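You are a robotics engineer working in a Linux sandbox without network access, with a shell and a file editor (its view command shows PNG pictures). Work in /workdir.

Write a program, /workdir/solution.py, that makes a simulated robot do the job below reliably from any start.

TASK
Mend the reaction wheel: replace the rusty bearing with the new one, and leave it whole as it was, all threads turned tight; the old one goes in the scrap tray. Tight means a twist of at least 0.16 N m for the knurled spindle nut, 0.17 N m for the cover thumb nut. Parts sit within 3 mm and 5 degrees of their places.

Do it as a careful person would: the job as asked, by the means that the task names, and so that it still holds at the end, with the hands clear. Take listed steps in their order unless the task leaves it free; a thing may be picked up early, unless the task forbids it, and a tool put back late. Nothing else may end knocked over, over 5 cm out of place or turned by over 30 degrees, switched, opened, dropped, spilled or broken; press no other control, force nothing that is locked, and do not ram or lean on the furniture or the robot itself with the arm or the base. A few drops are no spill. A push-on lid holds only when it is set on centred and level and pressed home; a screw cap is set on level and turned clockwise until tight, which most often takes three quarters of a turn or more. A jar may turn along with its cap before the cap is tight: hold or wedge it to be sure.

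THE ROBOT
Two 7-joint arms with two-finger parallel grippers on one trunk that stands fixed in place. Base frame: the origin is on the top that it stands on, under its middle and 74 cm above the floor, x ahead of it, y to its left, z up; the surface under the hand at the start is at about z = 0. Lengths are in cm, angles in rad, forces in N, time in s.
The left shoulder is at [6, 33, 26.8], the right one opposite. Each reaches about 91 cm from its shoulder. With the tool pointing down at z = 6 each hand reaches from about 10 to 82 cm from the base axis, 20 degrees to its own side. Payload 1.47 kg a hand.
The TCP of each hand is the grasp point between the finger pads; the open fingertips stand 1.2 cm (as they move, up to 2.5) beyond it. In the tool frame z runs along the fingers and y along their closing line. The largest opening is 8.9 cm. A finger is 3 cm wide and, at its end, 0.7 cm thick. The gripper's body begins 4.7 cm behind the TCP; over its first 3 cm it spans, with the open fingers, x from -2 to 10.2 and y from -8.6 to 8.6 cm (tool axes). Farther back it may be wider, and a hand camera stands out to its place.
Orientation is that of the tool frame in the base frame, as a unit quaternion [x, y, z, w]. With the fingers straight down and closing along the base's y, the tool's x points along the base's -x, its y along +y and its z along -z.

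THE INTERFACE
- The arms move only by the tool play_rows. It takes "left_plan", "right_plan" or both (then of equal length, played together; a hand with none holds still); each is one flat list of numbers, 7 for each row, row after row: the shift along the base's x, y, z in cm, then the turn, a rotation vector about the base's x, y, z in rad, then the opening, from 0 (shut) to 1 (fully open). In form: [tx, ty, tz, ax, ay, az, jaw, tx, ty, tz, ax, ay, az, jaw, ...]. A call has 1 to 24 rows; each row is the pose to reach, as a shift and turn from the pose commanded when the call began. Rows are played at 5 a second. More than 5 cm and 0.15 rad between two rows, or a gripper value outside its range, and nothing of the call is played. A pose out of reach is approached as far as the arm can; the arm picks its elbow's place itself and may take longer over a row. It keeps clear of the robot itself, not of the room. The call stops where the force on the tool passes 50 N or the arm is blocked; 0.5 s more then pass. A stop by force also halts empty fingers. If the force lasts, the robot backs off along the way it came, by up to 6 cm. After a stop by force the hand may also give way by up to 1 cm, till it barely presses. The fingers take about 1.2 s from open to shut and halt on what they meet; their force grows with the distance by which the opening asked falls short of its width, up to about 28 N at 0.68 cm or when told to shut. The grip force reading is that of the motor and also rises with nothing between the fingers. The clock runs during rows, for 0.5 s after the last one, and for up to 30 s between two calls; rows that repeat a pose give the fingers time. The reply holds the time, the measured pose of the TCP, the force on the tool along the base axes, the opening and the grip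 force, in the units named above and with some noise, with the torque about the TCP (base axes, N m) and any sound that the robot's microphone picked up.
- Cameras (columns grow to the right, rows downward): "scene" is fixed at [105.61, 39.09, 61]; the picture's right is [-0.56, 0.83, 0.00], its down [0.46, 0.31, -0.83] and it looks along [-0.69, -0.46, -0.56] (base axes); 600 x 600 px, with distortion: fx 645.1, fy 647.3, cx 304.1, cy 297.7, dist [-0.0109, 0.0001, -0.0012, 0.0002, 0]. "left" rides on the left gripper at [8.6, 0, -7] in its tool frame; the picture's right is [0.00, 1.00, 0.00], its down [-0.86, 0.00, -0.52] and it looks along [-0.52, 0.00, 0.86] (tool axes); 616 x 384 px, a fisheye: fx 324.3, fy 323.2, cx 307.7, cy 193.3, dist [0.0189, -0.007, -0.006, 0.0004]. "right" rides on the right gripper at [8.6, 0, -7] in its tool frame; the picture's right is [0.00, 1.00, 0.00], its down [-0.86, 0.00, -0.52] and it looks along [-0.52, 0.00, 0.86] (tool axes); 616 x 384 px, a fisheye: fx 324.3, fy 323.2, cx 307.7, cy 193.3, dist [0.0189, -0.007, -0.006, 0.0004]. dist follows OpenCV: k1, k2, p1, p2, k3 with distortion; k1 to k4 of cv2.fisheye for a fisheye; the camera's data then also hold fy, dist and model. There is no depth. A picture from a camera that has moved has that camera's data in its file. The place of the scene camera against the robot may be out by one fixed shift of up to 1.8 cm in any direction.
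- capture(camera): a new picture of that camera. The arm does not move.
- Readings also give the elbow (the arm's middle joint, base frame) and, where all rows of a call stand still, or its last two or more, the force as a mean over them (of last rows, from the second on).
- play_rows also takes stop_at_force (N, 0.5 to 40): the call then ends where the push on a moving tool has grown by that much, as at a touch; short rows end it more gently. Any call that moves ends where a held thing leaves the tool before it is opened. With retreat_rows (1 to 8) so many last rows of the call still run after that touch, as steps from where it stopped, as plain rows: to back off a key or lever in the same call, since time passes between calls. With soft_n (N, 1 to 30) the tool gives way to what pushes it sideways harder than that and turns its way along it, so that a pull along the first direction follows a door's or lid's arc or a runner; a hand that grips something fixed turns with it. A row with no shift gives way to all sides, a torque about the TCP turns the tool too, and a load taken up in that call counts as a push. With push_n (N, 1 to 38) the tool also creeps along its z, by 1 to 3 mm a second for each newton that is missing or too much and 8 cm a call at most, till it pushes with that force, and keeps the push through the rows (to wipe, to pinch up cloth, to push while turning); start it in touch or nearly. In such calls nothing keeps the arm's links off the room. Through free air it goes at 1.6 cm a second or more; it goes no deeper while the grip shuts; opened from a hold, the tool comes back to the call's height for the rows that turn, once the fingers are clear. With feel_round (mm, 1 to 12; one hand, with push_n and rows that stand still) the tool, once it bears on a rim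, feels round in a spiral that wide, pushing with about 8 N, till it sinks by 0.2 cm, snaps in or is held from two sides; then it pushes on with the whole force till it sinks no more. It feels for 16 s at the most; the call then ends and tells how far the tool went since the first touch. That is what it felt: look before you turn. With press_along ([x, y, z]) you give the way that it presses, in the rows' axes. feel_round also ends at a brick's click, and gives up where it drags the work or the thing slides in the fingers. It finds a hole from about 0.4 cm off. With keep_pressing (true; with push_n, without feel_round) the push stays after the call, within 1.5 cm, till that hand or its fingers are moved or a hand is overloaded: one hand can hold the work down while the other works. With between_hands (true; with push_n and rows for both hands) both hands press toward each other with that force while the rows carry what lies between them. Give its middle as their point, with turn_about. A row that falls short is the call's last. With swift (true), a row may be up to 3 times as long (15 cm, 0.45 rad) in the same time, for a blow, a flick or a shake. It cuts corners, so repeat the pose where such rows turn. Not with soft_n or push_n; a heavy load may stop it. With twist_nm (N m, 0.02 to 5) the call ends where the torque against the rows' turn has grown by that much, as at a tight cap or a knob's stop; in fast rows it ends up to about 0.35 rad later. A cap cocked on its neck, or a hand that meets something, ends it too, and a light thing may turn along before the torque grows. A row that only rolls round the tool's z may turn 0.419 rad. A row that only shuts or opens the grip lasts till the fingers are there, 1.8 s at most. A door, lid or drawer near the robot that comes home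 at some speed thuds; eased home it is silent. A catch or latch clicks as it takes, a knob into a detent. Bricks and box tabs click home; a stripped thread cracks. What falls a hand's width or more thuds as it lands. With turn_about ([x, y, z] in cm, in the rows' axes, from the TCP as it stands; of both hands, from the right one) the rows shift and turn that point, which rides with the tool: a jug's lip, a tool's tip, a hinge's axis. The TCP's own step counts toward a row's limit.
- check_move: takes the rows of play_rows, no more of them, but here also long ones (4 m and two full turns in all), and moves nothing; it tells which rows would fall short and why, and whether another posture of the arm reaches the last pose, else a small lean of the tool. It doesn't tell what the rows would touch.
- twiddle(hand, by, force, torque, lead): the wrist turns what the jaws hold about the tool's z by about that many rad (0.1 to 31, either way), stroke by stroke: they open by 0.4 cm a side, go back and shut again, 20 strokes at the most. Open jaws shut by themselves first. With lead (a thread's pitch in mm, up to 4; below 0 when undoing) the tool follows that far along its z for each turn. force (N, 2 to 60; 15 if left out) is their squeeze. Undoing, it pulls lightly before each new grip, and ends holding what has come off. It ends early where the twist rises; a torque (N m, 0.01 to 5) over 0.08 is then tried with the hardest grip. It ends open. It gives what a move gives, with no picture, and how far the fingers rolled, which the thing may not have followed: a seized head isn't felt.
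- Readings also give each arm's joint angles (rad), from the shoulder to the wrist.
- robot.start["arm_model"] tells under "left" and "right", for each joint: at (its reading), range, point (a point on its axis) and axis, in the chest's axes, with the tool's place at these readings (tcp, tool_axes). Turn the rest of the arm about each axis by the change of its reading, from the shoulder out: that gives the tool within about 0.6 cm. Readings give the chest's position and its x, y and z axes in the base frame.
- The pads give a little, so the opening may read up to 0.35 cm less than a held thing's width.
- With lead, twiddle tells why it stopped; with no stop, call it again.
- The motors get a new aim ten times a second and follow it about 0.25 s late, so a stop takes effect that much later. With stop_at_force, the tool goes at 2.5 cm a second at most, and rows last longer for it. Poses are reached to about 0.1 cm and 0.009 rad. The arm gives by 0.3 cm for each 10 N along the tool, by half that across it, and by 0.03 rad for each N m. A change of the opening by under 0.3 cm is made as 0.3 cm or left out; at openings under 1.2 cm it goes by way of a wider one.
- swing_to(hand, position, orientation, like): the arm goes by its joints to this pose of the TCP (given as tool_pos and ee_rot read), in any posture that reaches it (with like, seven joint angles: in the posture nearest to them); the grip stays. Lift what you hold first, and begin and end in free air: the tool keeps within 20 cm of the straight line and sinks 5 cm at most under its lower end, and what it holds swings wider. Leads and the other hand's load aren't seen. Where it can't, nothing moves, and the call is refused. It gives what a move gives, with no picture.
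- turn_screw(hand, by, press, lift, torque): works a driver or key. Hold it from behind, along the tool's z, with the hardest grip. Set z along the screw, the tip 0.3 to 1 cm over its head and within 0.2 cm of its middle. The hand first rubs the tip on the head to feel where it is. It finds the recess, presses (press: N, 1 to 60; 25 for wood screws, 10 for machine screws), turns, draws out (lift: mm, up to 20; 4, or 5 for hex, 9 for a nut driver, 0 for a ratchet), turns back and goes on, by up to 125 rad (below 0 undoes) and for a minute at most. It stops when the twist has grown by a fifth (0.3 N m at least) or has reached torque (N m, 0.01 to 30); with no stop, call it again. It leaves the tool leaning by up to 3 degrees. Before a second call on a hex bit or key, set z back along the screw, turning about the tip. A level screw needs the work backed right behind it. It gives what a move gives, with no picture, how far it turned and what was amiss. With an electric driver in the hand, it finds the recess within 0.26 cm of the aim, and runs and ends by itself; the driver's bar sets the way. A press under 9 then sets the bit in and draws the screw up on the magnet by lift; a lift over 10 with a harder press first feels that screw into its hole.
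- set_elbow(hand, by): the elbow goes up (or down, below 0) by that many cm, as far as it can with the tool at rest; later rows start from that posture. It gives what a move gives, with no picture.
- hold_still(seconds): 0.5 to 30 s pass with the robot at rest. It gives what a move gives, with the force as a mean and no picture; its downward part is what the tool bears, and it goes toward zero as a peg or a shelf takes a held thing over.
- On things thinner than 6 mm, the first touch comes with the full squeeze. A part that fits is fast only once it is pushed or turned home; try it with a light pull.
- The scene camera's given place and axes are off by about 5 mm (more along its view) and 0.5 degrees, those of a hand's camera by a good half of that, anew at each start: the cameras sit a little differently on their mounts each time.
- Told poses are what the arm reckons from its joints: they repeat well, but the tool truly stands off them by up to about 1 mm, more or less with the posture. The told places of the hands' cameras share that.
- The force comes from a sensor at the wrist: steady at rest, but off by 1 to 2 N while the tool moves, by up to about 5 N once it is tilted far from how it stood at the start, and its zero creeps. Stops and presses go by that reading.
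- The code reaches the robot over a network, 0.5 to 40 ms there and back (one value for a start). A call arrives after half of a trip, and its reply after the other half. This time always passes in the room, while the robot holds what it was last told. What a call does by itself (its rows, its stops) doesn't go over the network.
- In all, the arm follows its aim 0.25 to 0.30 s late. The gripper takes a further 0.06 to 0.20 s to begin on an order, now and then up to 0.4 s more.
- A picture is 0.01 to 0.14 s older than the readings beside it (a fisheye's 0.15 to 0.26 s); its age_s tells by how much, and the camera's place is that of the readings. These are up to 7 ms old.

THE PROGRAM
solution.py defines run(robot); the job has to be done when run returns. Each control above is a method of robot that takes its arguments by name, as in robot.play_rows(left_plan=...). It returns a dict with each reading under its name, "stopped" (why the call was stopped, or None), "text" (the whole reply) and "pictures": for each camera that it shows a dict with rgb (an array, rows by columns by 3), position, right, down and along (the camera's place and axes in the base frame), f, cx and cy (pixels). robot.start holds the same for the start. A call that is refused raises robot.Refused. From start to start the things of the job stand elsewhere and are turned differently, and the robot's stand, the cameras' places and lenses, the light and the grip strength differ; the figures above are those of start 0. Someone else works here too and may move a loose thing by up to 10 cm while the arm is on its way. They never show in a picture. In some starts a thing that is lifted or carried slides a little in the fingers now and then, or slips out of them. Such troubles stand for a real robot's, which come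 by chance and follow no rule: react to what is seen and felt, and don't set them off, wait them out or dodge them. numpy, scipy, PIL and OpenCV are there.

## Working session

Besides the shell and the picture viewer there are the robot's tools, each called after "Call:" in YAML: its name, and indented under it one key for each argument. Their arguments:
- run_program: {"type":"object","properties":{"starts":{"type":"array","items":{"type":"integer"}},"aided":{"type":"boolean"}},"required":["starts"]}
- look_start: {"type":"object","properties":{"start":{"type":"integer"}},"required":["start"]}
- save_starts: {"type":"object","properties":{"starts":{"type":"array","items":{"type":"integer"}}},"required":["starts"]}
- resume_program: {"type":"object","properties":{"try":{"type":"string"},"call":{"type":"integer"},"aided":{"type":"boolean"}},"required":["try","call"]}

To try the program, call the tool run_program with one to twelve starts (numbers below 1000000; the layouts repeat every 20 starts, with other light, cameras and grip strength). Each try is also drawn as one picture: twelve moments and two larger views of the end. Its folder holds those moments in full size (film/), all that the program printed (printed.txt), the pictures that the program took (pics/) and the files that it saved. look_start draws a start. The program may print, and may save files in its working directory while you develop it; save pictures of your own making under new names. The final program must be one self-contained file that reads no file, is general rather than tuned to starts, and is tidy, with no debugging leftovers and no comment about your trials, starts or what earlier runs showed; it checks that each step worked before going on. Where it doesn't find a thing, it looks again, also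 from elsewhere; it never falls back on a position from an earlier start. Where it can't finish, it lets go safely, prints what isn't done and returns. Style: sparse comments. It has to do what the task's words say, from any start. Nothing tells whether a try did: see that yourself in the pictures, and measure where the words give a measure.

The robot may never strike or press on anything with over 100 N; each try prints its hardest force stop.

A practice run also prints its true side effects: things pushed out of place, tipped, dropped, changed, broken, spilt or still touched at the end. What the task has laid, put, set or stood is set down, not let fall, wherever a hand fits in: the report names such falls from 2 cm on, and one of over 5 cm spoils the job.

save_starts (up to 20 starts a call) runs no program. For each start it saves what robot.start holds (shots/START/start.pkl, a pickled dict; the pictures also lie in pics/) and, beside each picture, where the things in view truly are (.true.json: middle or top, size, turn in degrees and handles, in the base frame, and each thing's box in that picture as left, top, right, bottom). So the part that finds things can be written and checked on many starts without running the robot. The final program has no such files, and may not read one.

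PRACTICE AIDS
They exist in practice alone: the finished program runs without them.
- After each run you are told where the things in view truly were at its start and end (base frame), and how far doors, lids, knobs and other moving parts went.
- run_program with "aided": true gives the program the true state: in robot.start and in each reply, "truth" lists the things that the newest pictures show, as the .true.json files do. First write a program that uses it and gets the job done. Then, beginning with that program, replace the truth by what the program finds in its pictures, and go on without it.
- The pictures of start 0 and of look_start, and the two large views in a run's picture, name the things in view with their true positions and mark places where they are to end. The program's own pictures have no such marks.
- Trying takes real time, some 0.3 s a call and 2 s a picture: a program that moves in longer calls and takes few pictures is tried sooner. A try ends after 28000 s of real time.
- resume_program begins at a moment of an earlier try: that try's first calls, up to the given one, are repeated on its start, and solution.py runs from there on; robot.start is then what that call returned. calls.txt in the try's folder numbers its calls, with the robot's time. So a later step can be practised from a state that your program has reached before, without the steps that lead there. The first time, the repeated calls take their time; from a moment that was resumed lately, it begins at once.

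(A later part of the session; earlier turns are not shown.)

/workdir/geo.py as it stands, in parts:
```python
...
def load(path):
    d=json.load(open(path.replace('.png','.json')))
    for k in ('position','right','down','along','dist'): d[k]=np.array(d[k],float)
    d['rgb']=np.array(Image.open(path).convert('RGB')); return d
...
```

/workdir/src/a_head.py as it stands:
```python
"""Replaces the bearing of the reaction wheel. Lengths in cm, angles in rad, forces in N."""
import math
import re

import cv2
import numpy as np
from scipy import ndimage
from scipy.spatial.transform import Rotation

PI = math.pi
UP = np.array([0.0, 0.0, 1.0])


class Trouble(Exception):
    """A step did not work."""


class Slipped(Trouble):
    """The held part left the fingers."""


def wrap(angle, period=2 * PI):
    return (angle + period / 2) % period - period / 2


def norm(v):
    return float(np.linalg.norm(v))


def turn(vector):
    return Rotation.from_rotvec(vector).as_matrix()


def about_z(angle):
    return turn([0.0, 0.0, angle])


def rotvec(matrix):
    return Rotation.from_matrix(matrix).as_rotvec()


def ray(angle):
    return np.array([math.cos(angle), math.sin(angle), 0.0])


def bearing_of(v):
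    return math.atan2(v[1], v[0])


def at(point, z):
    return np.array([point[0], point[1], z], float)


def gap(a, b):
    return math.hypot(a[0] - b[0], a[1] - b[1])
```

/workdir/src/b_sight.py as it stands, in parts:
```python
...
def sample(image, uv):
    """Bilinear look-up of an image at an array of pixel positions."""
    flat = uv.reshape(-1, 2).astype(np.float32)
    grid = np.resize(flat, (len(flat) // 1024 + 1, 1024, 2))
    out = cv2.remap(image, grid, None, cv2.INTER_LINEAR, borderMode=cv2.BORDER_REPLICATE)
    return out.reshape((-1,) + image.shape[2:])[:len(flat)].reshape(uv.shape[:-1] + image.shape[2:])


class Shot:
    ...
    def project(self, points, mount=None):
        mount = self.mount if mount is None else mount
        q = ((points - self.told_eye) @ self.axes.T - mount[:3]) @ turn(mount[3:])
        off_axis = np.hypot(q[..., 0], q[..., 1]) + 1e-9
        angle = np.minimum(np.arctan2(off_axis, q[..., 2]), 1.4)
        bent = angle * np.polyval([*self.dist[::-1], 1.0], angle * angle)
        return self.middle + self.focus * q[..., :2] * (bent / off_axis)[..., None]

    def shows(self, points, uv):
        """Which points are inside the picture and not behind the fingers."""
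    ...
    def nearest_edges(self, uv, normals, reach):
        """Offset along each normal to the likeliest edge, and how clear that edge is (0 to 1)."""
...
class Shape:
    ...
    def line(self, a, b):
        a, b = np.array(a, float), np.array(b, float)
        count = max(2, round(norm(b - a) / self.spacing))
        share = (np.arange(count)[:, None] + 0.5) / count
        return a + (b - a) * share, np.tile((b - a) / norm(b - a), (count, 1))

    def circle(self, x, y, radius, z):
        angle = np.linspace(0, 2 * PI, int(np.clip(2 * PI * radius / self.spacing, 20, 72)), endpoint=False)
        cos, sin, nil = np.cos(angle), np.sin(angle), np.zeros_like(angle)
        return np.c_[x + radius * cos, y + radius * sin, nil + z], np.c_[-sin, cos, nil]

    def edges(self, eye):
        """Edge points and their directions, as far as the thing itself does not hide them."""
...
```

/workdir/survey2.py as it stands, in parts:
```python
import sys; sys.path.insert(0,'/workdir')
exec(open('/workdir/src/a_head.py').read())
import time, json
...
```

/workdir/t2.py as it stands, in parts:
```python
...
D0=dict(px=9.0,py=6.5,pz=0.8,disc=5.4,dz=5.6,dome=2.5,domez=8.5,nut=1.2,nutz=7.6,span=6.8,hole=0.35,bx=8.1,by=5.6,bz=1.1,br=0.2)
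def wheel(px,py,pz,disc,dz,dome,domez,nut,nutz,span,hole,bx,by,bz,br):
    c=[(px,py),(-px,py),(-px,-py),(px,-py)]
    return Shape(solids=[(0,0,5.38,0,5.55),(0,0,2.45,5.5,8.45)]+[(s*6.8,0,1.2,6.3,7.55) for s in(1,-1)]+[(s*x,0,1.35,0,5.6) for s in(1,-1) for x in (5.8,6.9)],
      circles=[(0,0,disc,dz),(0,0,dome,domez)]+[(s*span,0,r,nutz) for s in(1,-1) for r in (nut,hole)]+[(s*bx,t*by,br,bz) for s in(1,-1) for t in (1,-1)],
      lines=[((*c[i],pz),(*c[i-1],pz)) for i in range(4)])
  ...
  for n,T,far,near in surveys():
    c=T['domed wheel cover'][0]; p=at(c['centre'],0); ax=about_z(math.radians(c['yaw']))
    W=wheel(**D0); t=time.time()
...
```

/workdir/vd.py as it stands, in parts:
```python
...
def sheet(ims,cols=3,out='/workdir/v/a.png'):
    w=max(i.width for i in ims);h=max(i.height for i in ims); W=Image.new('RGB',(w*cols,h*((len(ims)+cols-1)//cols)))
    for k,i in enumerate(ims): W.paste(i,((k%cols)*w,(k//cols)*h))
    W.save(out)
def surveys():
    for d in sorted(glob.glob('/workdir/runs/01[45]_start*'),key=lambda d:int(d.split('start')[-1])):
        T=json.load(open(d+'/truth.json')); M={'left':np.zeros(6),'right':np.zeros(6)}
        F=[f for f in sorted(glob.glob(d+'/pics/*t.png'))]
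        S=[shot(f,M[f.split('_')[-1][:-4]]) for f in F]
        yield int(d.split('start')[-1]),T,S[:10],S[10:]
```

View /workdir/v/a.png

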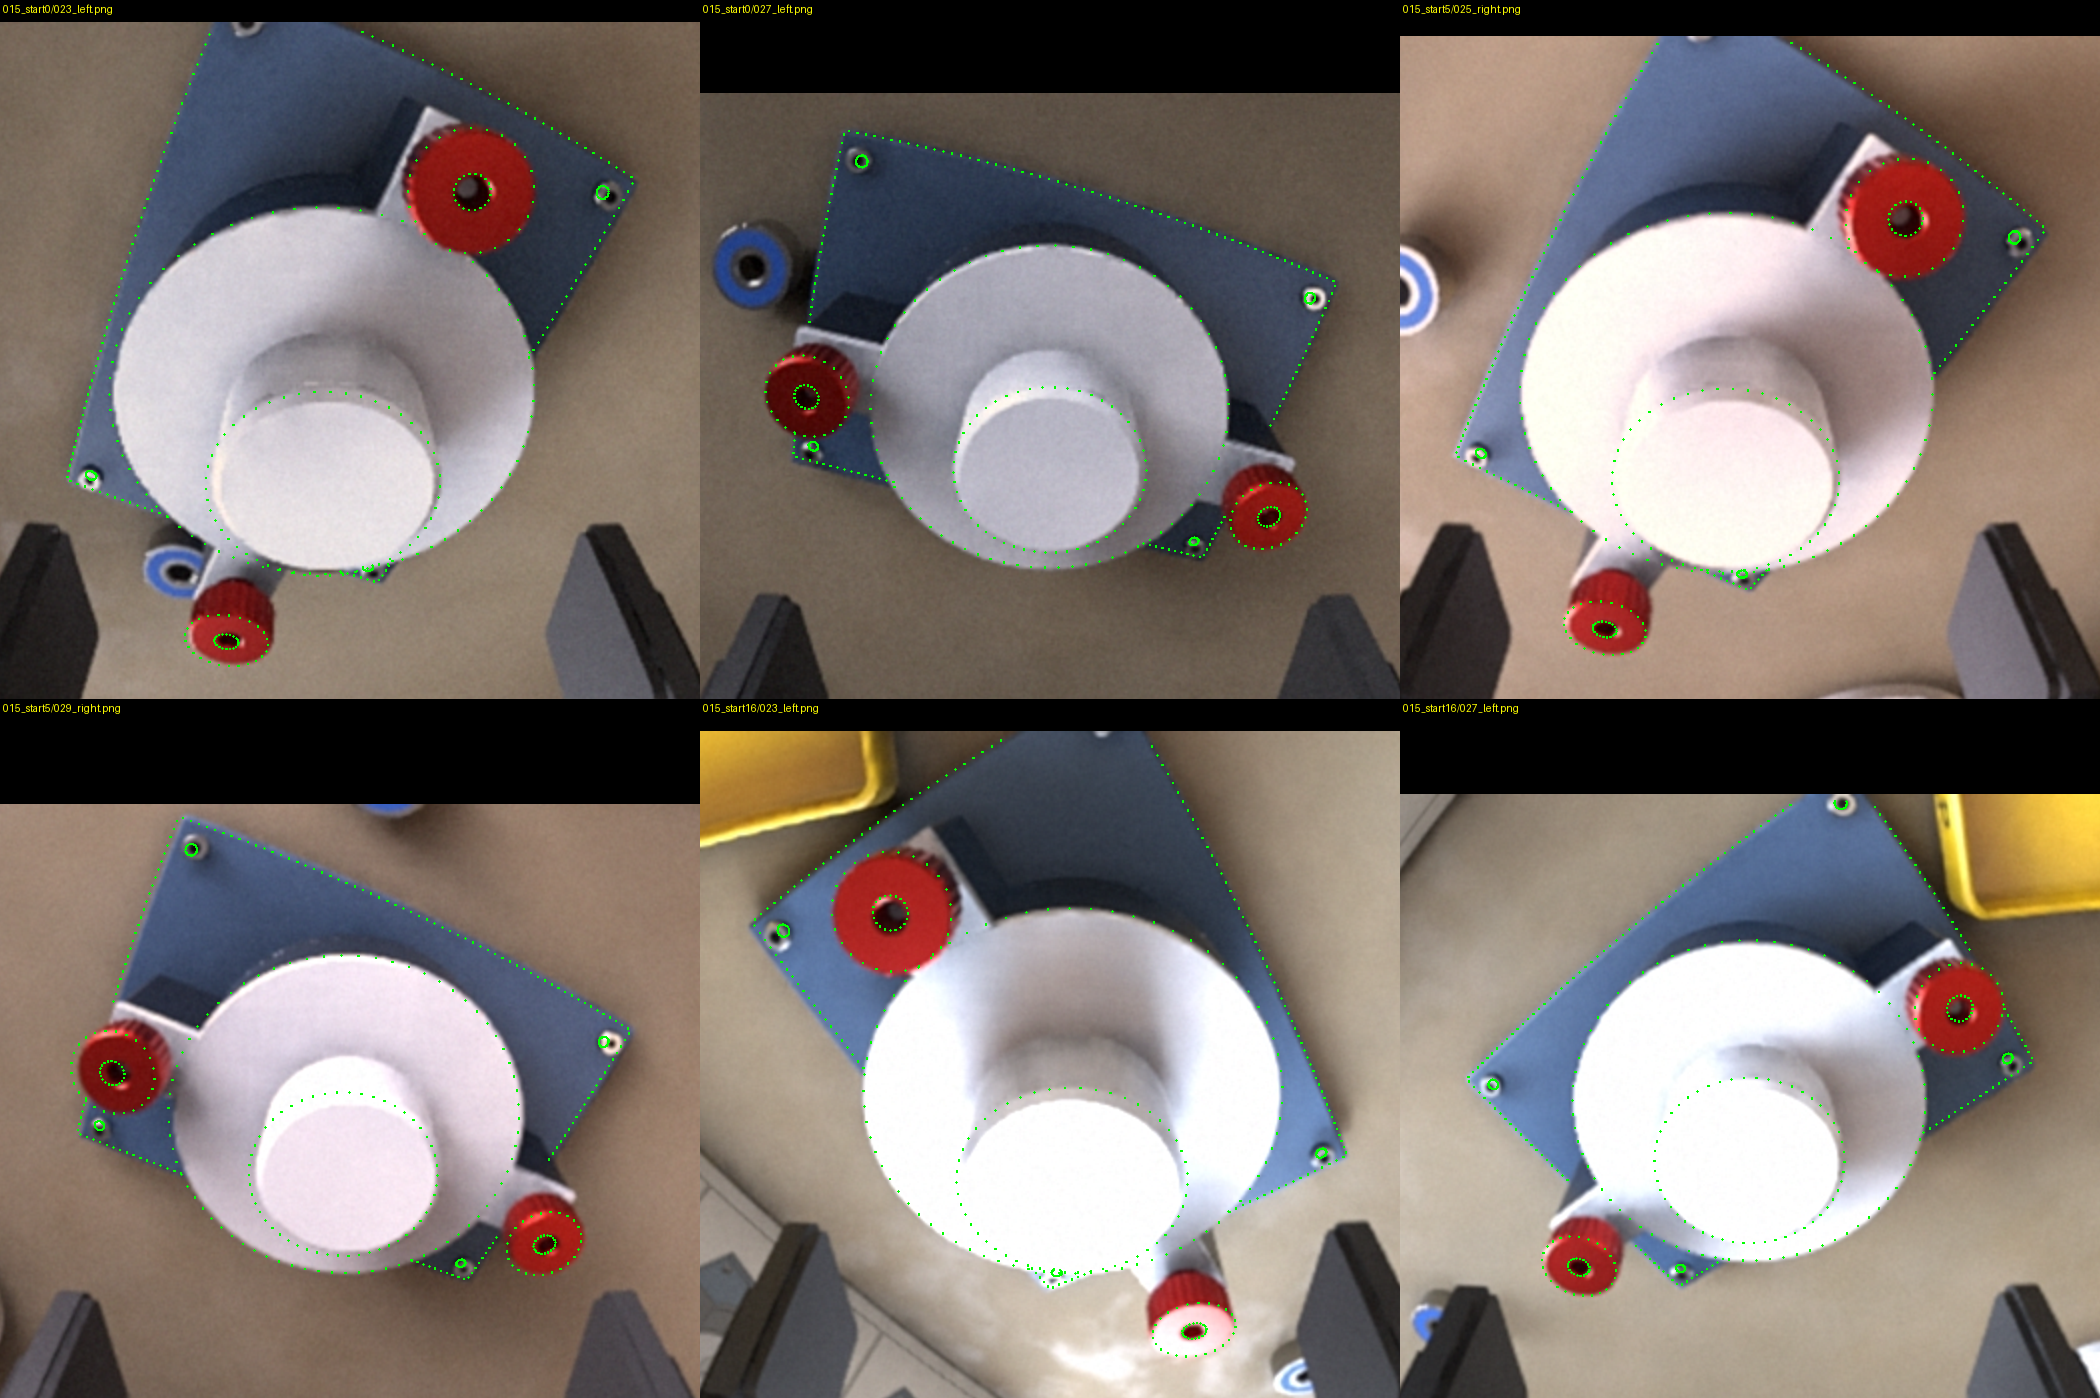

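```bash
cd /workdir; cat > t3.py <<'E'
from vd import *
from t2 import wheel,D0
D=dict(D0); D.update(dome=2.3,bx=8.2,by=5.7,nut=1.15)
data=list(surveys()); fits={}
free=['px','py','pz','disc','dz','dome','nut','span','hole','bx','by','bz','br','domez']
def pts(shape):
    pieces=[shape.circle(*c) for c in shape.circles]+[shape.line(*e) for e in shape.lines]
    return pieces
for it in range(4):
    W=wheel(**D); H=np.zeros((len(free),)*2); g=np.zeros(len(free))
    for n,T,far,near in data:
        c=T['domed wheel cover'][0]; p=at(c['centre'],0); ax=about_z(math.radians(c['yaw'])); near[0].mount[:]=0
        f=Fit(near,W,p,ax,[1,1,0.01,0,0,0.1]+[0.3]*3+[0.006]*3,(12,9,6,4,3,2,1.5)); near[0].mount[:]=f.mount
        per=[Fit([s],W,f.place,f.axes,[.2,.2,.2,0,0,0.02],(4,3,2,1.5)) for s in near]
        if it==3: print(n,(f.place-p)[:2],f.mount*[1,1,1,57,57,57],'%.2f %.2f'%(f.support,np.mean([q.support for q in per])),' '.join(str(np.round((q.place-f.place)*10,1)) for q in per))
        for s,q in zip(near,per):
            # dimension Jacobian through nearest model points
            loc,w=W.edges((s.eye-q.place)@q.axes); P=q.place+loc@q.axes.T; uv=s.project(P); ok=s.shows(P,uv); loc,w,P,uv=loc[ok],w[ok],P[ok],uv[ok]
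            nr=(s.project(P+0.01*w@q.axes.T)-uv)[:,::-1]*[1,-1]; nr/=np.linalg.norm(nr,axis=1,keepdims=True)
            off,cl=s.nearest_edges(uv,nr,2.5)
            A=np.concatenate([a for a,b in pts(W)]); idx=np.argmin(((loc[:,None]-A[None])**2).sum(2),1); J=[]
            for k in free:
                B=np.concatenate([a for a,b in pts(wheel(**{**D,k:D[k]+1e-5}))])
                J.append(((s.project(q.place+B[idx]@q.axes.T)-uv)*nr).sum(1)/1e-5)
            for d in np.eye(3): J.append(((s.project(P+d*1e-5)-uv)*nr).sum(1)/1e-5)
            J=np.array(J).T; wt=cl/(1+(off/1.2)**2)**2; Hh=J.T@(J*wt[:,None]); gg=J.T@(wt*off); m=len(free)
            Hh[m:,m:]+=np.eye(3)*100; K=Hh[:m,m:]@np.linalg.inv(Hh[m:,m:]); H+=Hh[:m,:m]-K@Hh[m:,:m]; g+=gg[:m]-K@gg[m:]
    prior=np.array([3e6 if k in('span',) else 300 for k in free])
    st=np.linalg.solve(H+np.diag(prior),g)
    for k,d in zip(free,st): D[k]=round(D[k]+1.3*d,3)
    print({k:float(v) for k,v in D.items()})
E
time python3 t3.py
```

```text
{'px': 8.974, 'py': 6.521, 'pz': 0.903, 'disc': 5.422, 'dz': 5.561, 'dome': 2.3, 'domez': 8.536, 'nut': 1.154, 'nutz': 7.6, 'span': 6.8, 'hole': 0.332, 'bx': 8.205, 'by': 5.701, 'bz': 1.091, 'br': 0.202}
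{'px': 8.962, 'py': 6.535, 'pz': 0.954, 'disc': 5.432, 'dz': 5.549, 'dome': 2.301, 'domez': 8.551, 'nut': 1.158, 'nutz': 7.6, 'span': 6.8, 'hole': 0.323, 'bx': 8.209, 'by': 5.701, 'bz': 1.074, 'br': 0.206}
{'px': 8.95, 'py': 6.543, 'pz': 0.983, 'disc': 5.436, 'dz': 5.549, 'dome': 2.302, 'domez': 8.557, 'nut': 1.161, 'nutz': 7.6, 'span': 6.8, 'hole': 0.318, 'bx': 8.212, 'by': 5.698, 'bz': 1.049, 'br': 0.21}
0 [0.023 0.151] [-0.111 -0.088  0.153 -0.171 -0.152 -0.062] 0.51 0.61 [-0.2  0.1 -0.1] [-0.  -0.1 -0. ] [ 0.4 -0.5  1. ] [-0.  -0.1 -0.2] [ 1.7 -1.2  1.7]
1 [0.005 0.07 ] [ 0.07   0.398  0.263 -0.001  0.252  0.133] 0.59 0.63 [-0.2  0.5  0.3] [0.2 0.1 0.2] [-0.  -0.2 -0.3] [-0. -0. -0.]
2 [0.084 0.047] [ 0.002  0.039  0.187  0.388 -0.109 -0.063] 0.52 0.62 [-0.3  0.8 -0.2] [ 0.1 -0.   0.1] [0.5 0.4 0.8] [-0.1 -0.1 -0.1]
3 [ 0.024 -0.112] [-0.024 -0.168 -0.48   0.081  0.115  0.071] 0.60 0.60 [ 0.1  0.  -0.3] [-0.1 -0.1  0.4] [-0.1 -0.1 -0.4] [-0.1 -0.2 -0.2]
4 [ 0.029 -0.008] [-0.111 -0.052 -0.554  0.313 -0.272 -0.14 ] 0.60 0.63 [-0.1 -0.1 -0.2] [ 0.1 -0.1  0.4] [ 0.  -0.1  0.4] [-0.1 -0.  -0.1] [-0.  -0.3 -0.7]
5 [-0.125 -0.005] [ 0.094  0.181 -0.36   0.01  -0.015 -0.03 ] 0.52 0.59 [ 0.   0.1 -0.1] [ 0.1 -0.   0.5] [ 1.1 -0.7  0.7] [-0.  -0.6 -0.8] [-0.  -0.3  0.2]
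6 [-0.084 -0.059] [-0.072  0.061  0.458  0.085  0.08   0.073] 0.65 0.65 [-0.  -0.3 -0.6] [-0.   0.1  0.2] [-0.1  0.1 -0.2] [0.5 0.1 0.4] [-0.4 -0.7 -0.8]
7 [0.061 0.035] [ 0.283 -0.076 -0.474  0.133 -0.11  -0.129] 0.62 0.63 [ 0.   0.4 -0.7] [-0.1  0.   0.3] [ 0.2  0.1 -0.3] [-0.3 -0.2  0.3]
8 [ 0.069 -0.039] [ 0.168 -0.007 -0.424 -0.106 -0.324 -0.232] 0.53 0.62 [ 0.4  0.5 -1.2] [ 0.1 -0.4 -0. ] [0.8 0.7 0.9] [-0.9 -0.3 -0.1] [ 0.  -0.1 -0.4]
9 [ 0.066 -0.063] [ 0.057  0.001 -0.269  0.22  -0.164 -0.106] 0.56 0.63 [-0.2  0.1 -0.5] [ 0.6  0.4 -0. ] [ 0.1 -0.1  0.3] [ 0.  -0.7 -0.9]
10 [-0.068 -0.171] [-0.065 -0.166  0.132  0.334 -0.078 -0.039] 0.57 0.59 [-0.2  0.  -0.4] [ 0.1 -0.1  0.7] [0.3 0.1 0.4] [-0.   0.  -0.2] [ 0.2 -0.1  0.2]
11 [-0.093  0.001] [-0.444  0.122  0.042 -0.232  0.206  0.229] 0.58 0.62 [ 0.3  0.1 -0.6] [ 0.4  0.3 -0.3] [-0.4  0.4 -0.6] [-0.3 -0.2 -0.1] [-0.4 -0.2 -1.2]
13 [-0.008  0.052] [-0.204  0.114  0.716  0.015  0.245  0.205] 0.60 0.63 [ 0.2 -0.1 -0.2] [0.  0.  0.2] [0.  0.1 0.3] [-0.1  0.1 -0. ]
14 [ 0.046 -0.   ] [ 0.198 -0.193  0.411 -0.131  0.154  0.039] 0.60 0.63 [ 0.5  0.1 -0.6] [ 0.  -0.2 -0. ] [-0.3  0.2 -0.4] [-0.  -0.   0.2] [-0.1  0.3 -0.6]
15 [-0.036 -0.061] [-0.084  0.037  0.041  0.151 -0.049 -0.014] 0.59 0.64 [0.  0.  0.2] [-0.4 -0.2  0. ] [ 0.2  0.4 -0.6] [-1.  -0.2 -0.6] [ 0.5 -0.1 -0.8]
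16 [-0.146 -0.075] [ 0.074  0.044 -0.129 -0.164  0.054  0.012] 0.55 0.60 [ 0.1 -0.2  0.2] [ 0.3 -0.4  0.3] [0.  0.4 0.5] [ 0.1 -0.   0.2] [-0.7 -0.9 -2.1]
17 [0.034 0.009] [-0.023  0.058 -0.44   0.218  0.213  0.132] 0.57 0.61 [ 0.2 -0.2 -0.1] [ 0.1  0.1 -0. ] [-0.5  0.3 -0.3] [0.2 0.1 0.3] [-0.1 -0.4 -0.9]
18 [-0.081  0.066] [ 0.034  0.145  0.017 -0.195  0.125  0.077] 0.49 0.61 [ 0.  -0.3  0.8] [-0.4 -0.1  0.4] [ 0.6 -0.5  1.5] [-0.3  0.2 -0.7] [ 1.1 -0.6  2. ]
{'px': 8.938, 'py': 6.547, 'pz': 0.998, 'disc': 5.437, 'dz': 5.551, 'dome': 2.303, 'domez': 8.557, 'nut': 1.162, 'nutz': 7.6, 'span': 6.8, 'hole': 0.315, 'bx': 8.213, 'by': 5.694, 'bz': 1.026, 'br': 0.212}
real	0m35.446s
user	0m33.643s
sys	0m1.468s
```

```bash
cd /workdir; cat > t4.py <<'E'
from vd import *
ims=[]
for n,T,far,near in surveys():
    if n not in (1,4,16,0): continue
    c=T['leaflet'][0]; p=at(c['centre'],0); ax=about_z(math.radians(c['yaw']))
    U,V=np.meshgrid(np.arange(-24,24,0.1),np.arange(33,-3,-0.1)); a=math.radians(26.5)
    P=p+np.stack([U,-9.65+V*math.sin(a),V*math.cos(a)],-1)@ax.T
    nrm=ax@[0,-math.cos(a),math.sin(a)]
    sc=[(s.shows(P,s.project(P)).mean()*min(0.7,((s.eye-P[180,240])@nrm)/norm(s.eye-P[180,240])),i) for i,s in enumerate(far+near[:1])]
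    for _,i in sorted(sc)[::-1][:2]:
        s=(far+near)[i]; im=sample(s.rgb,s.project(P)).copy(); im=np.clip(im*1.5,0,255).astype(np.uint8)
        for u in (30,450): im[::4,u]=(0,255,0)
        for v in (33,330): im[v,::4]=(0,255,0)
        ims.append(Image.fromarray(im))
sheet(ims,4)
E
python3 t4.py
```

```text
(no output)
```

View /workdir/v/a.png

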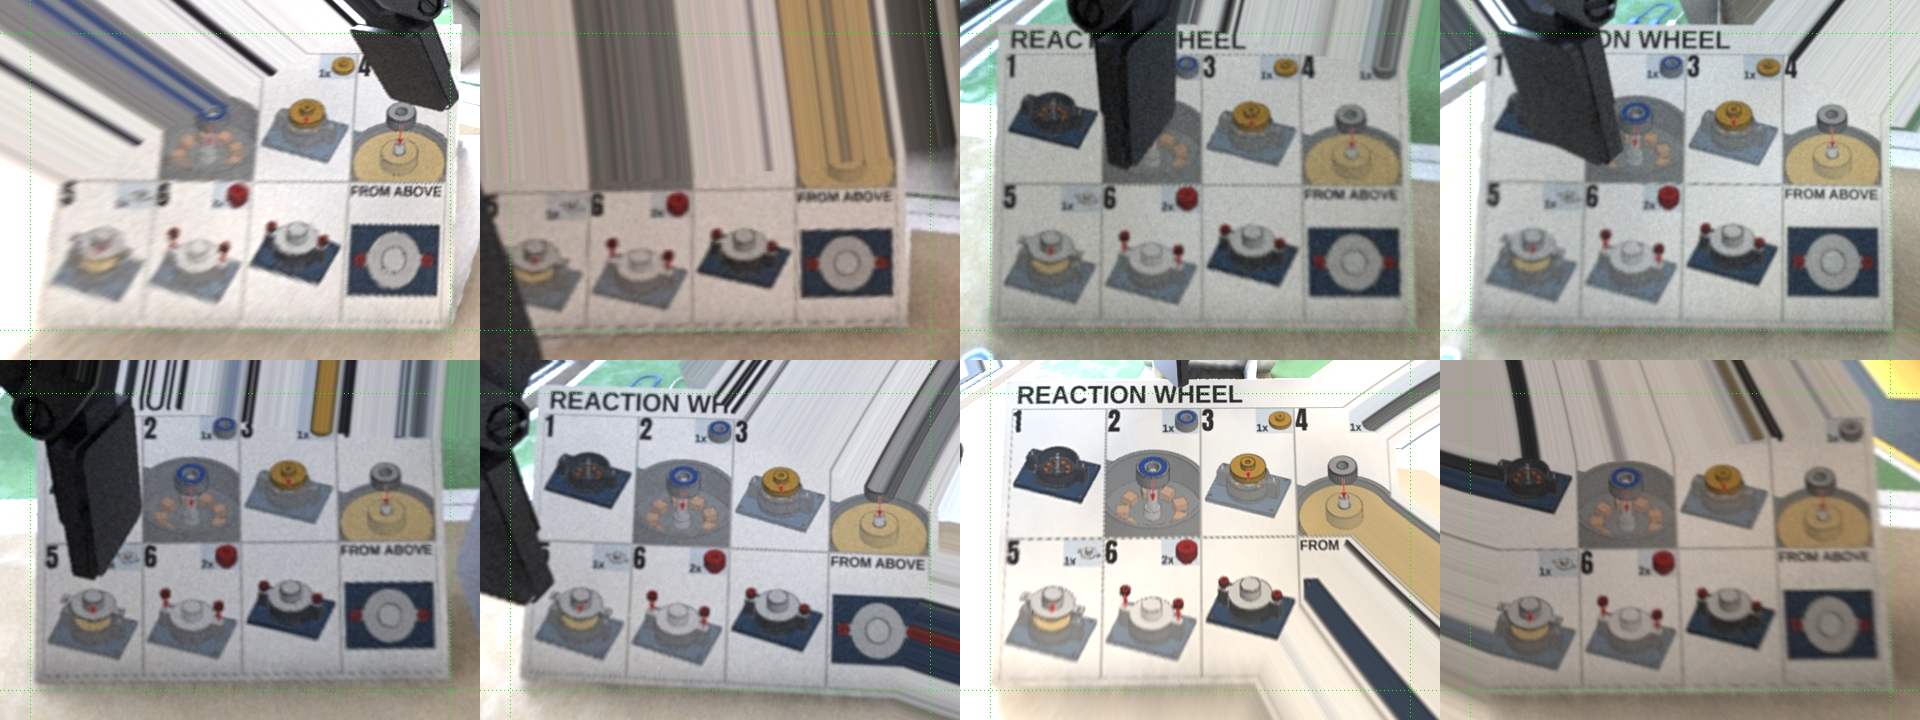

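```bash
cd /workdir; cat > t5.py <<'E'
from vd import *
from scipy.optimize import minimize
data=[]
for n,T,far,near in surveys():
    if 'leaflet' not in T: continue
    c=T['leaflet'][0]; data.append((at(c['centre'],0),about_z(math.radians(c['yaw'])),far+near))
def rect(v0,a,U,V):
    out=[]
    for p,ax,S in data:
        P=p+np.stack([U,v0+V*math.sin(a),V*math.cos(a)],-1)@ax.T; nrm=ax@[0,-math.cos(a),math.sin(a)]
        for s in S:
            d=s.eye-P; uv=s.project(P); ok=s.shows(P,uv)&((d@nrm)/np.linalg.norm(d,axis=-1)>0.3)
            if ok.mean()<0.25: continue
            I=sample(s.tone,uv).mean(-1); I=I-np.percentile(I[ok],75); out.append((I,ok))
    I=np.array([a for a,b in out]); M=np.array([b for a,b in out]); mean=(I*M).sum(0)/np.maximum(M.sum(0),1)
    return mean,np.sqrt((((I-mean)*M)**2).sum()/M.sum())
U,V=np.meshgrid(np.arange(-20,20,0.5),np.arange(26,1,-0.5))
r=minimize(lambda x:rect(x[0],math.radians(x[1]),U,V)[1],[-9.4,31],method='Nelder-Mead',options=dict(xatol=0.1,fatol=1e-4,initial_simplex=[[-9.4,31],[-9,31],[-9.4,33]],maxfev=40)); print(r.x,r.fun)
U,V=np.meshgrid(np.arange(-24,24,0.1),np.arange(35,-3,-0.1))
m,_=rect(r.x[0],math.radians(r.x[1]),U,V); np.save('v/leaf.npy',m)
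im=np.clip(np.exp(m)*230,0,255).astype(np.uint8); im=np.dstack([im]*3)
for u in (30,450): im[::4,u]=(0,255,0)
for v in range(50,351,50): im[v,::4]=(0,255,0)
Image.fromarray(im).resize((960,760)).save('v/a.png')
E
time python3 t5.py
```

```text
[-9.946 30.263] 0.15479751602775343
real	0m23.387s
user	0m25.982s
sys	0m1.507s
```

View /workdir/v/a.png

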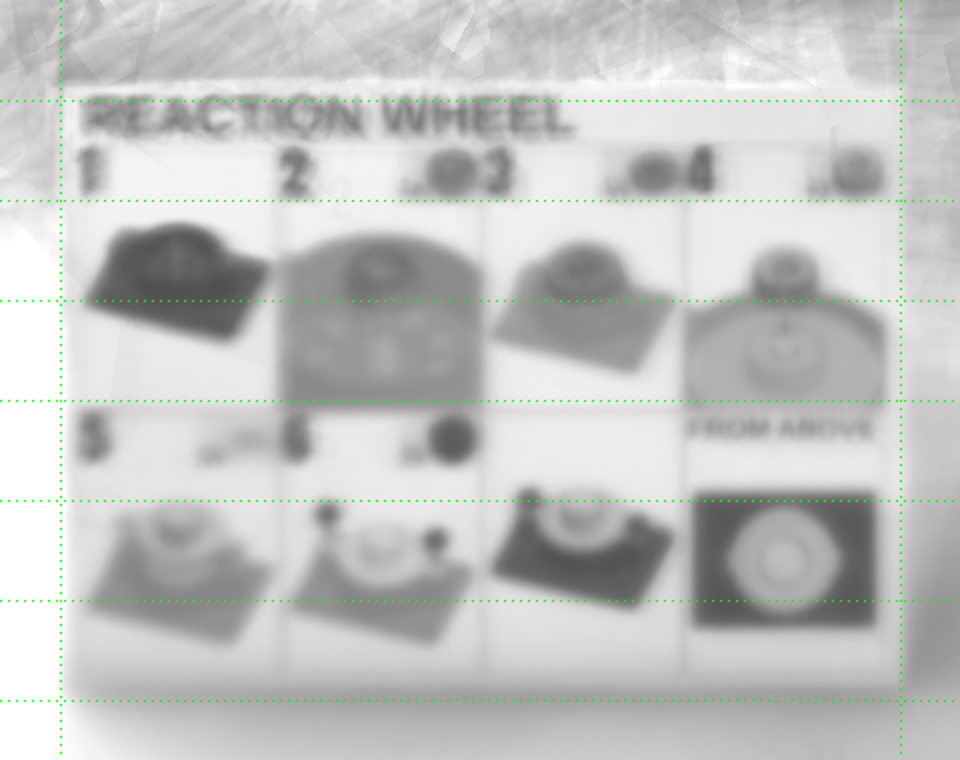

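```bash
cd /workdir; python3 - <<'E'
import numpy as np
from scipy import ndimage
m=ndimage.gaussian_filter(np.load('v/leaf.npy'),3)
for v in (26.5,23.5,21,18.5,16,13,9.5,7,4.5,2.2):
    r=m[int((35-v)*10)]; row=[r[int((u+24)*10)] for u in np.arange(-20,20.1,1)]
    print('    %4.1f: "%s",'%(v,''.join(str(int(np.clip(round((0.02-x)*8),0,9))) for x in row)))
E
```

```text
    26.5: "22000000002300000245341000014545100001342",
    23.5: "00235541000000111100000000000000000000000",
    21.0: "14788888753444655544202455541000014442000",
    18.5: "00012456302333333333333444444223322332333",
    16.0: "00000000002444434444200000000012223333222",
    13.0: "24100011223510001267200000000011111111111",
     9.5: "00112221000032000000014432222116775446772",
     7.0: "01443334321132221232157887887426632222573",
     4.5: "12344444311234444441100011122126875456773",
     2.2: "11111111111111111111111111111111111111111",
```

```bash
cd /workdir; cat > src/c_survey.py <<'E'
def redness(tone):
    return np.clip((tone[..., 0] - tone[..., 1:].max(-1) - 0.35) / 0.35, 0, 1)


def blueness(tone):
    return np.clip((tone[..., 2] - tone[..., 0] - 0.15) / 0.35, 0, 1)


def yellowness(tone):
    return np.clip((tone[..., :2].min(-1) - tone[..., 2] - 0.5) / 0.35, 0, 1)


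def paleness(tone):
    return np.clip((tone.min(-1) - 4.2) / 0.4, 0, 1) * np.clip((0.5 - np.ptp(tone, axis=-1)) / 0.2, 0, 1)


def tones(shot, points):
    uv = shot.project(points)
    return sample(shot.tone, uv), shot.shows(points, uv)


class Patch:
    """A square grid of level points, for looking at shots from straight above."""

    def __init__(self, centre, half, step):
        line = np.arange(-half, half + step / 2, step)
        self.xy = np.stack(np.meshgrid(centre[0] + line, centre[1] + line), -1)
        self.step = step

    def points(self, z):
        return np.dstack([self.xy, np.full(self.xy.shape[:2], z)])

    def away(self, point):
        return np.linalg.norm(self.xy - np.asarray(point)[:2], axis=-1)

    def stencil(self, radius):
        line = np.arange(-round(radius / self.step), round(radius / self.step) + 1) * self.step
        return np.meshgrid(line, line)

    def mean(self, image, stencil):
        stencil = stencil.astype(np.float32)
        return cv2.filter2D(image.astype(np.float32), -1, stencil / stencil.sum(), borderType=cv2.BORDER_CONSTANT)

    def ring_mean(self, image, inner, outer):
        radius = np.hypot(*self.stencil(outer))
        return self.mean(image, (radius >= inner) & (radius <= outer))

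    def agreed(self, shots, z, colour):
        """A colour's score at each point, averaged over the shots that show the point."""
        views = [tones(shot, self.points(z)) for shot in shots]
        return sum(colour(tone) * seen for tone, seen in views) / (sum(seen * 1.0 for _, seen in views) + 0.3)

    def peaks(self, score, apart, count, least):
        score, found = score.copy(), []
        while len(found) < count and score.max() > least:
            spot = np.unravel_index(score.argmax(), score.shape)
            found.append((self.xy[spot], float(score[spot])))
            score[self.away(self.xy[spot]) < apart] = least
        return found


def spot_wheel(shots):
    """Rough centre and stud direction of the closed wheel: two red nuts, white cover, blue plate."""
    patch = Patch((25, 0), 70, 0.5)
    red = patch.peaks(patch.ring_mean(patch.agreed(shots, 7.0, redness), 0, 1.1), 3, 25, 0.08)
    plate = np.array([(x, y, 1.0) for x in (-7.8, -6.5, 6.5, 7.8) for y in (-5.6, -4.4, 4.4, 5.6)])
    lid = np.array([at(4 * ray(a), 5.6) for a in np.arange(12) * PI / 6])
    nuts = np.array([at(s * STUD_SPAN * ray(0) + 0.7 * ray(a), 7.2) for s in (1, -1) for a in range(6)])
    best, best_score = None, 0.2
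    for (a, _), (b, _) in itertools.combinations(red, 2):
        if abs(gap(a, b) - 2 * STUD_SPAN) > 1.6:
            continue
        centre, yaw = at((a + b) / 2, 0), bearing_of(a - b)
        scores = []
        for shot in shots:
            score = 1.0
            for points, colour in ((plate, blueness), (lid, paleness), (nuts, redness)):
                tone, seen = tones(shot, centre + points @ about_z(yaw).T)
                score *= np.mean(colour(tone) * seen)
            scores.append(score)
        score = np.mean(sorted(scores)[-2:]) ** 0.5
        if score > best_score:
            best, best_score = (centre, yaw), score
    return best


def spot_tray(shots, near, span):
    """Centre and long direction of the yellow tray, or None."""
    patch = Patch(near, span + 9, 0.4 if span > 20 else 0.25)
    yellow = patch.agreed(shots, TRAY[2] - 0.7, yellowness)
    x, y = patch.stencil(9.5)
    best, best_score = None, 0.35
    for yaw in np.arange(0, PI, PI / 36):
        out = np.maximum(np.abs(x * math.cos(yaw) + y * math.sin(yaw)) - TRAY[0] / 2,
                         np.abs(y * math.cos(yaw) - x * math.sin(yaw)) - TRAY[1] / 2)
        rim = np.minimum(patch.mean(yellow, out < 0), patch.mean(yellow, np.abs(out + 0.7) < 0.7))
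        score = (rim - 0.6 * patch.mean(yellow, np.abs(out - 0.9) < 0.7)) * (patch.away(near) < span)
        for place, value in patch.peaks(score, 1, 1, best_score):
            best, best_score = (at(place, 0), yaw), value
    return best


def spot_blue_rings(shots, near, span):
    """Places on the table that look like the new bearing's blue seal, likeliest first."""
    patch = Patch(near, span, 0.3)
    total, views = 0.0, 0.5
    for shot in shots:
        tone, seen = tones(shot, patch.points(1.4))
        blue = blueness(tone)
        ring = patch.ring_mean(blue, 0.6, 1.35) - 1.5 * patch.ring_mean(blue, 2.0, 3.0)
        total = total + ndimage.maximum_filter(np.maximum(ring, 0) * seen, 3)
        views = views + seen
    return patch.peaks(ndimage.gaussian_filter(total / views, 1), 4, 4, 0.06)


class Leaflet:
    """The leaflet on its easel; `foot` is the middle of its front edge and `back` the way it leans."""

    WIDTH, DEPTH, HEIGHT, LEAN = 42.0, 19.6, 26.5, PI / 6
    # Darkness of the print along some lines, by their distance up the sheet; one digit per cm.
    PRINT = {23.5: "00235541000000111100000000000000000000000",
             21.0: "14788888753444655544202455541000014442000",
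             18.5: "00012456302333333333333444444223322332333",
             16.0: "00000000002444434444200000000012223333222",
             13.0: "24100011223510001267200000000011111111111",
             9.5: "00112221000032000000014432222116775446772",
             7.0: "01443334321132221232157887887426632222573",
             4.5: "12344444311234444441100011122126875456773",
             2.2: "11111111111111111111111111111111111111111"}

    def __init__(self, foot, back):
        self.foot, self.back = foot, back

    def distance(self, points):
        deep, side, z = np.moveaxis((points - self.foot) @ about_z(self.back), -1, 0)
        front = z * math.sin(self.LEAN) - deep * math.cos(self.LEAN)
        profile = np.maximum(np.maximum(front, z - self.HEIGHT), deep - self.DEPTH)
        beside = np.abs(side) - self.WIDTH / 2
        return np.hypot(np.maximum(profile, 0), np.maximum(beside, 0)) + np.minimum(np.maximum(profile, beside), 0)

    @classmethod
    def match(cls, shots, centre, back, depths, span):
        """Best likeness to the print, and its foot, among sheets that lean one way."""
        ink = -np.array([[float(c) for c in line] for line in cls.PRINT.values()], np.float32)
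        across = np.arange(-span - 20, span + 21)
        depth, up, side = np.meshgrid(depths, list(cls.PRINT), across, indexing="ij")
        points = centre + np.stack([depth + up * math.sin(cls.LEAN), -side, up * math.cos(cls.LEAN)], -1) @ about_z(back).T
        facing = about_z(back) @ (-math.cos(cls.LEAN), 0, math.sin(cls.LEAN))
        shift = np.arange(len(across))[:, None] - np.arange(2 * span + 1)
        inside = ((shift >= 0) & (shift < ink.shape[1])) * np.ones((len(ink), 1, 1), np.float32)
        slid = (ink[:, np.clip(shift, 0, ink.shape[1] - 1)] * inside).reshape(-1, 2 * span + 1)
        inside = inside.reshape(slid.shape)
        total, weight = 0.0, 0.6 * ink.size
        for shot in shots:
            tone, seen = tones(shot, points)
            sight = shot.eye - points
            seen = (seen & (sight @ facing > 0.25 * np.linalg.norm(sight, axis=-1))).reshape(len(depths), -1) * 1.0
            grey = tone.mean(-1).reshape(seen.shape) * seen
            count, greys, inks = seen @ inside + 1e-6, grey @ inside, seen @ slid
            spread = ((grey * grey) @ inside - greys ** 2 / count + 0.01 * count) * (seen @ slid ** 2 - inks ** 2 / count + count)
            total = total + (grey @ slid - greys * inks / count) / np.sqrt(spread) * count
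            weight = weight + count
        score = total / weight
        i, j = np.unravel_index(score.argmax(), score.shape)
        return float(score[i, j]), centre + about_z(back) @ (depths[i], span - j, 0), back

    @classmethod
    def spot(cls, shots, centre, backs):
        _, foot, back = max((cls.match(shots, centre, b, np.arange(6, 33, 1.5), 22) for b in backs), key=lambda m: m[0])
        score, foot, back = max((cls.match(shots, foot, back + b, np.arange(-2, 2.1, 0.5), 3)
                                 for b in np.arange(-0.1, 0.11, 0.02)), key=lambda m: m[0])
        print(round(score,2),end=' ')
        return cls(foot, back) if score > 0.3 else None


def bare_table(shots, patch, centre):
    """Which points of the patch are plain table top, as told by their colour and lack of edges."""
    for_bare = against = 0
    for shot in shots:
        tone, seen = tones(shot, patch.points(0.0))
        tint = tone[..., ::2] - tone[..., 1:2]
        smooth = cv2.GaussianBlur(tone, (0, 0), 0.25 / patch.step)
        edge = np.hypot(*np.gradient(smooth, patch.step, axis=(0, 1))).max(-1)
        sure = seen & (np.abs(patch.away(centre) - 18) < 7) & (edge < 0.05)
        if sure.sum() * patch.step ** 2 < 100:
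            continue
        seen &= patch.away(shot.eye) < 1.3 * shot.eye[2]
        plain = (np.linalg.norm(tint - np.median(tint[sure], axis=0), axis=-1) < 0.2) & (edge < 0.16)
        for_bare = for_bare + (seen & plain)
        against = against + (seen & ~plain)
    return np.broadcast_to(for_bare > 0.7 * against, patch.xy.shape[:2])


E
python3 - <<'E'
s=open('/workdir/src/a_head.py').read()
s=s.replace("import math\n","import itertools\nimport math\n").replace("UP = np.array([0.0, 0.0, 1.0])\n","UP = np.array([0.0, 0.0, 1.0])\nSTUD_SPAN = 6.8\nTRAY = (12.0, 9.0, 2.5)\n")
open('/workdir/src/a_head.py','w').write(s)
E
cat > t6.py <<'E'
from vd import *
ims=[]
for n,T,far,near in surveys():
    t=time.time(); c=T['domed wheel cover'][0]; p=at(c['centre'],0)
    w=spot_wheel(far); print(n,'wheel',None if w is None else ((w[0]-p)[:2],round(math.degrees(wrap(w[1]-math.radians(c['yaw']),PI)),1)),end=' | '); t1=time.time()
    r=spot_tray(far,p,55); c=T['scrap tray'][0]; print('tray',None if r is None else ((r[0]-c['centre'])[:2].round(1),round(math.degrees(wrap(r[1]-math.radians(c['yaw']),PI)))),end=' | '); t2=time.time()
    b=spot_blue_rings(far,p,55); c=T['new bearing'][0]; print('b',[(round(gap(q,c['centre']),1),round(s,2)) for q,s in b],end=' | '); t3=time.time()
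    L=Leaflet.spot(far+near[:1],p,[w[1]+s*PI/2+d for s in (1,-1) for d in np.arange(-0.56,0.57,0.08)]); c=T['leaflet'][0]; y=math.radians(c['yaw'])+PI/2; t4=time.time()
    print(None if L is None else (((L.foot-(at(c['centre'],0)-9.9*ray(y)))@about_z(y))[:2].round(1),round(math.degrees(wrap(L.back-y)),1)),np.diff([t,t1,t2,t3,t4]).round(1))
    pt=Patch(p,50,0.4); B=bare_table(far+near[:1],pt,p)
    im=np.zeros(B.shape+(3,)); cnt=np.zeros(B.shape)+1e-6
    for s in far: 
        uv=s.project(pt.points(0.)); ok=s.shows(pt.points(0.),uv); im+=sample(s.rgb,uv)*ok[...,None]; cnt+=ok
    im=im/cnt[...,None]; im[~B]=im[~B]*0.6+[90,0,0]; ims.append(Image.fromarray(im.astype(np.uint8)[::-1]))
sheet(ims,6)
E
python3 t6.py
```

```text
0 wheel (array([0.25, 0.05]), -2.1) | tray (array([0.3, 0.2]), -1) | b [(0.4, 0.39), (19.2, 0.24), (9.1, 0.16), (5.0, 0.13)] | 0.59 (array([-0.2, -0.2]), 0.9) [0.3 1.1 0.5 1.5]
1 wheel (array([-0.35,  0.15]), 0.0) | tray (array([-0.2, -0. ]), 2) | b [(0.4, 0.69), (34.9, 0.35), (22.8, 0.29), (23.6, 0.27)] | 0.69 (array([-0.4, -0. ]), -1.1) [0.2 1.  0.4 1.4]
2 wheel (array([0.25, 0.2 ]), 0.0) | Traceback (most recent call last):
  File "/workdir/t6.py", line 6, in <module>
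    r=spot_tray(far,p,55); c=T['scrap tray'][0]; print('tray',None if r is None else ((r[0]-c['centre'])[:2].round(1),round(math.degrees(wrap(r[1]-math.radians(c['yaw']),PI)))),end=' | '); t2=time.time()
                             ~^^^^^^^^^^^^^^
KeyError: 'scrap tray'
```

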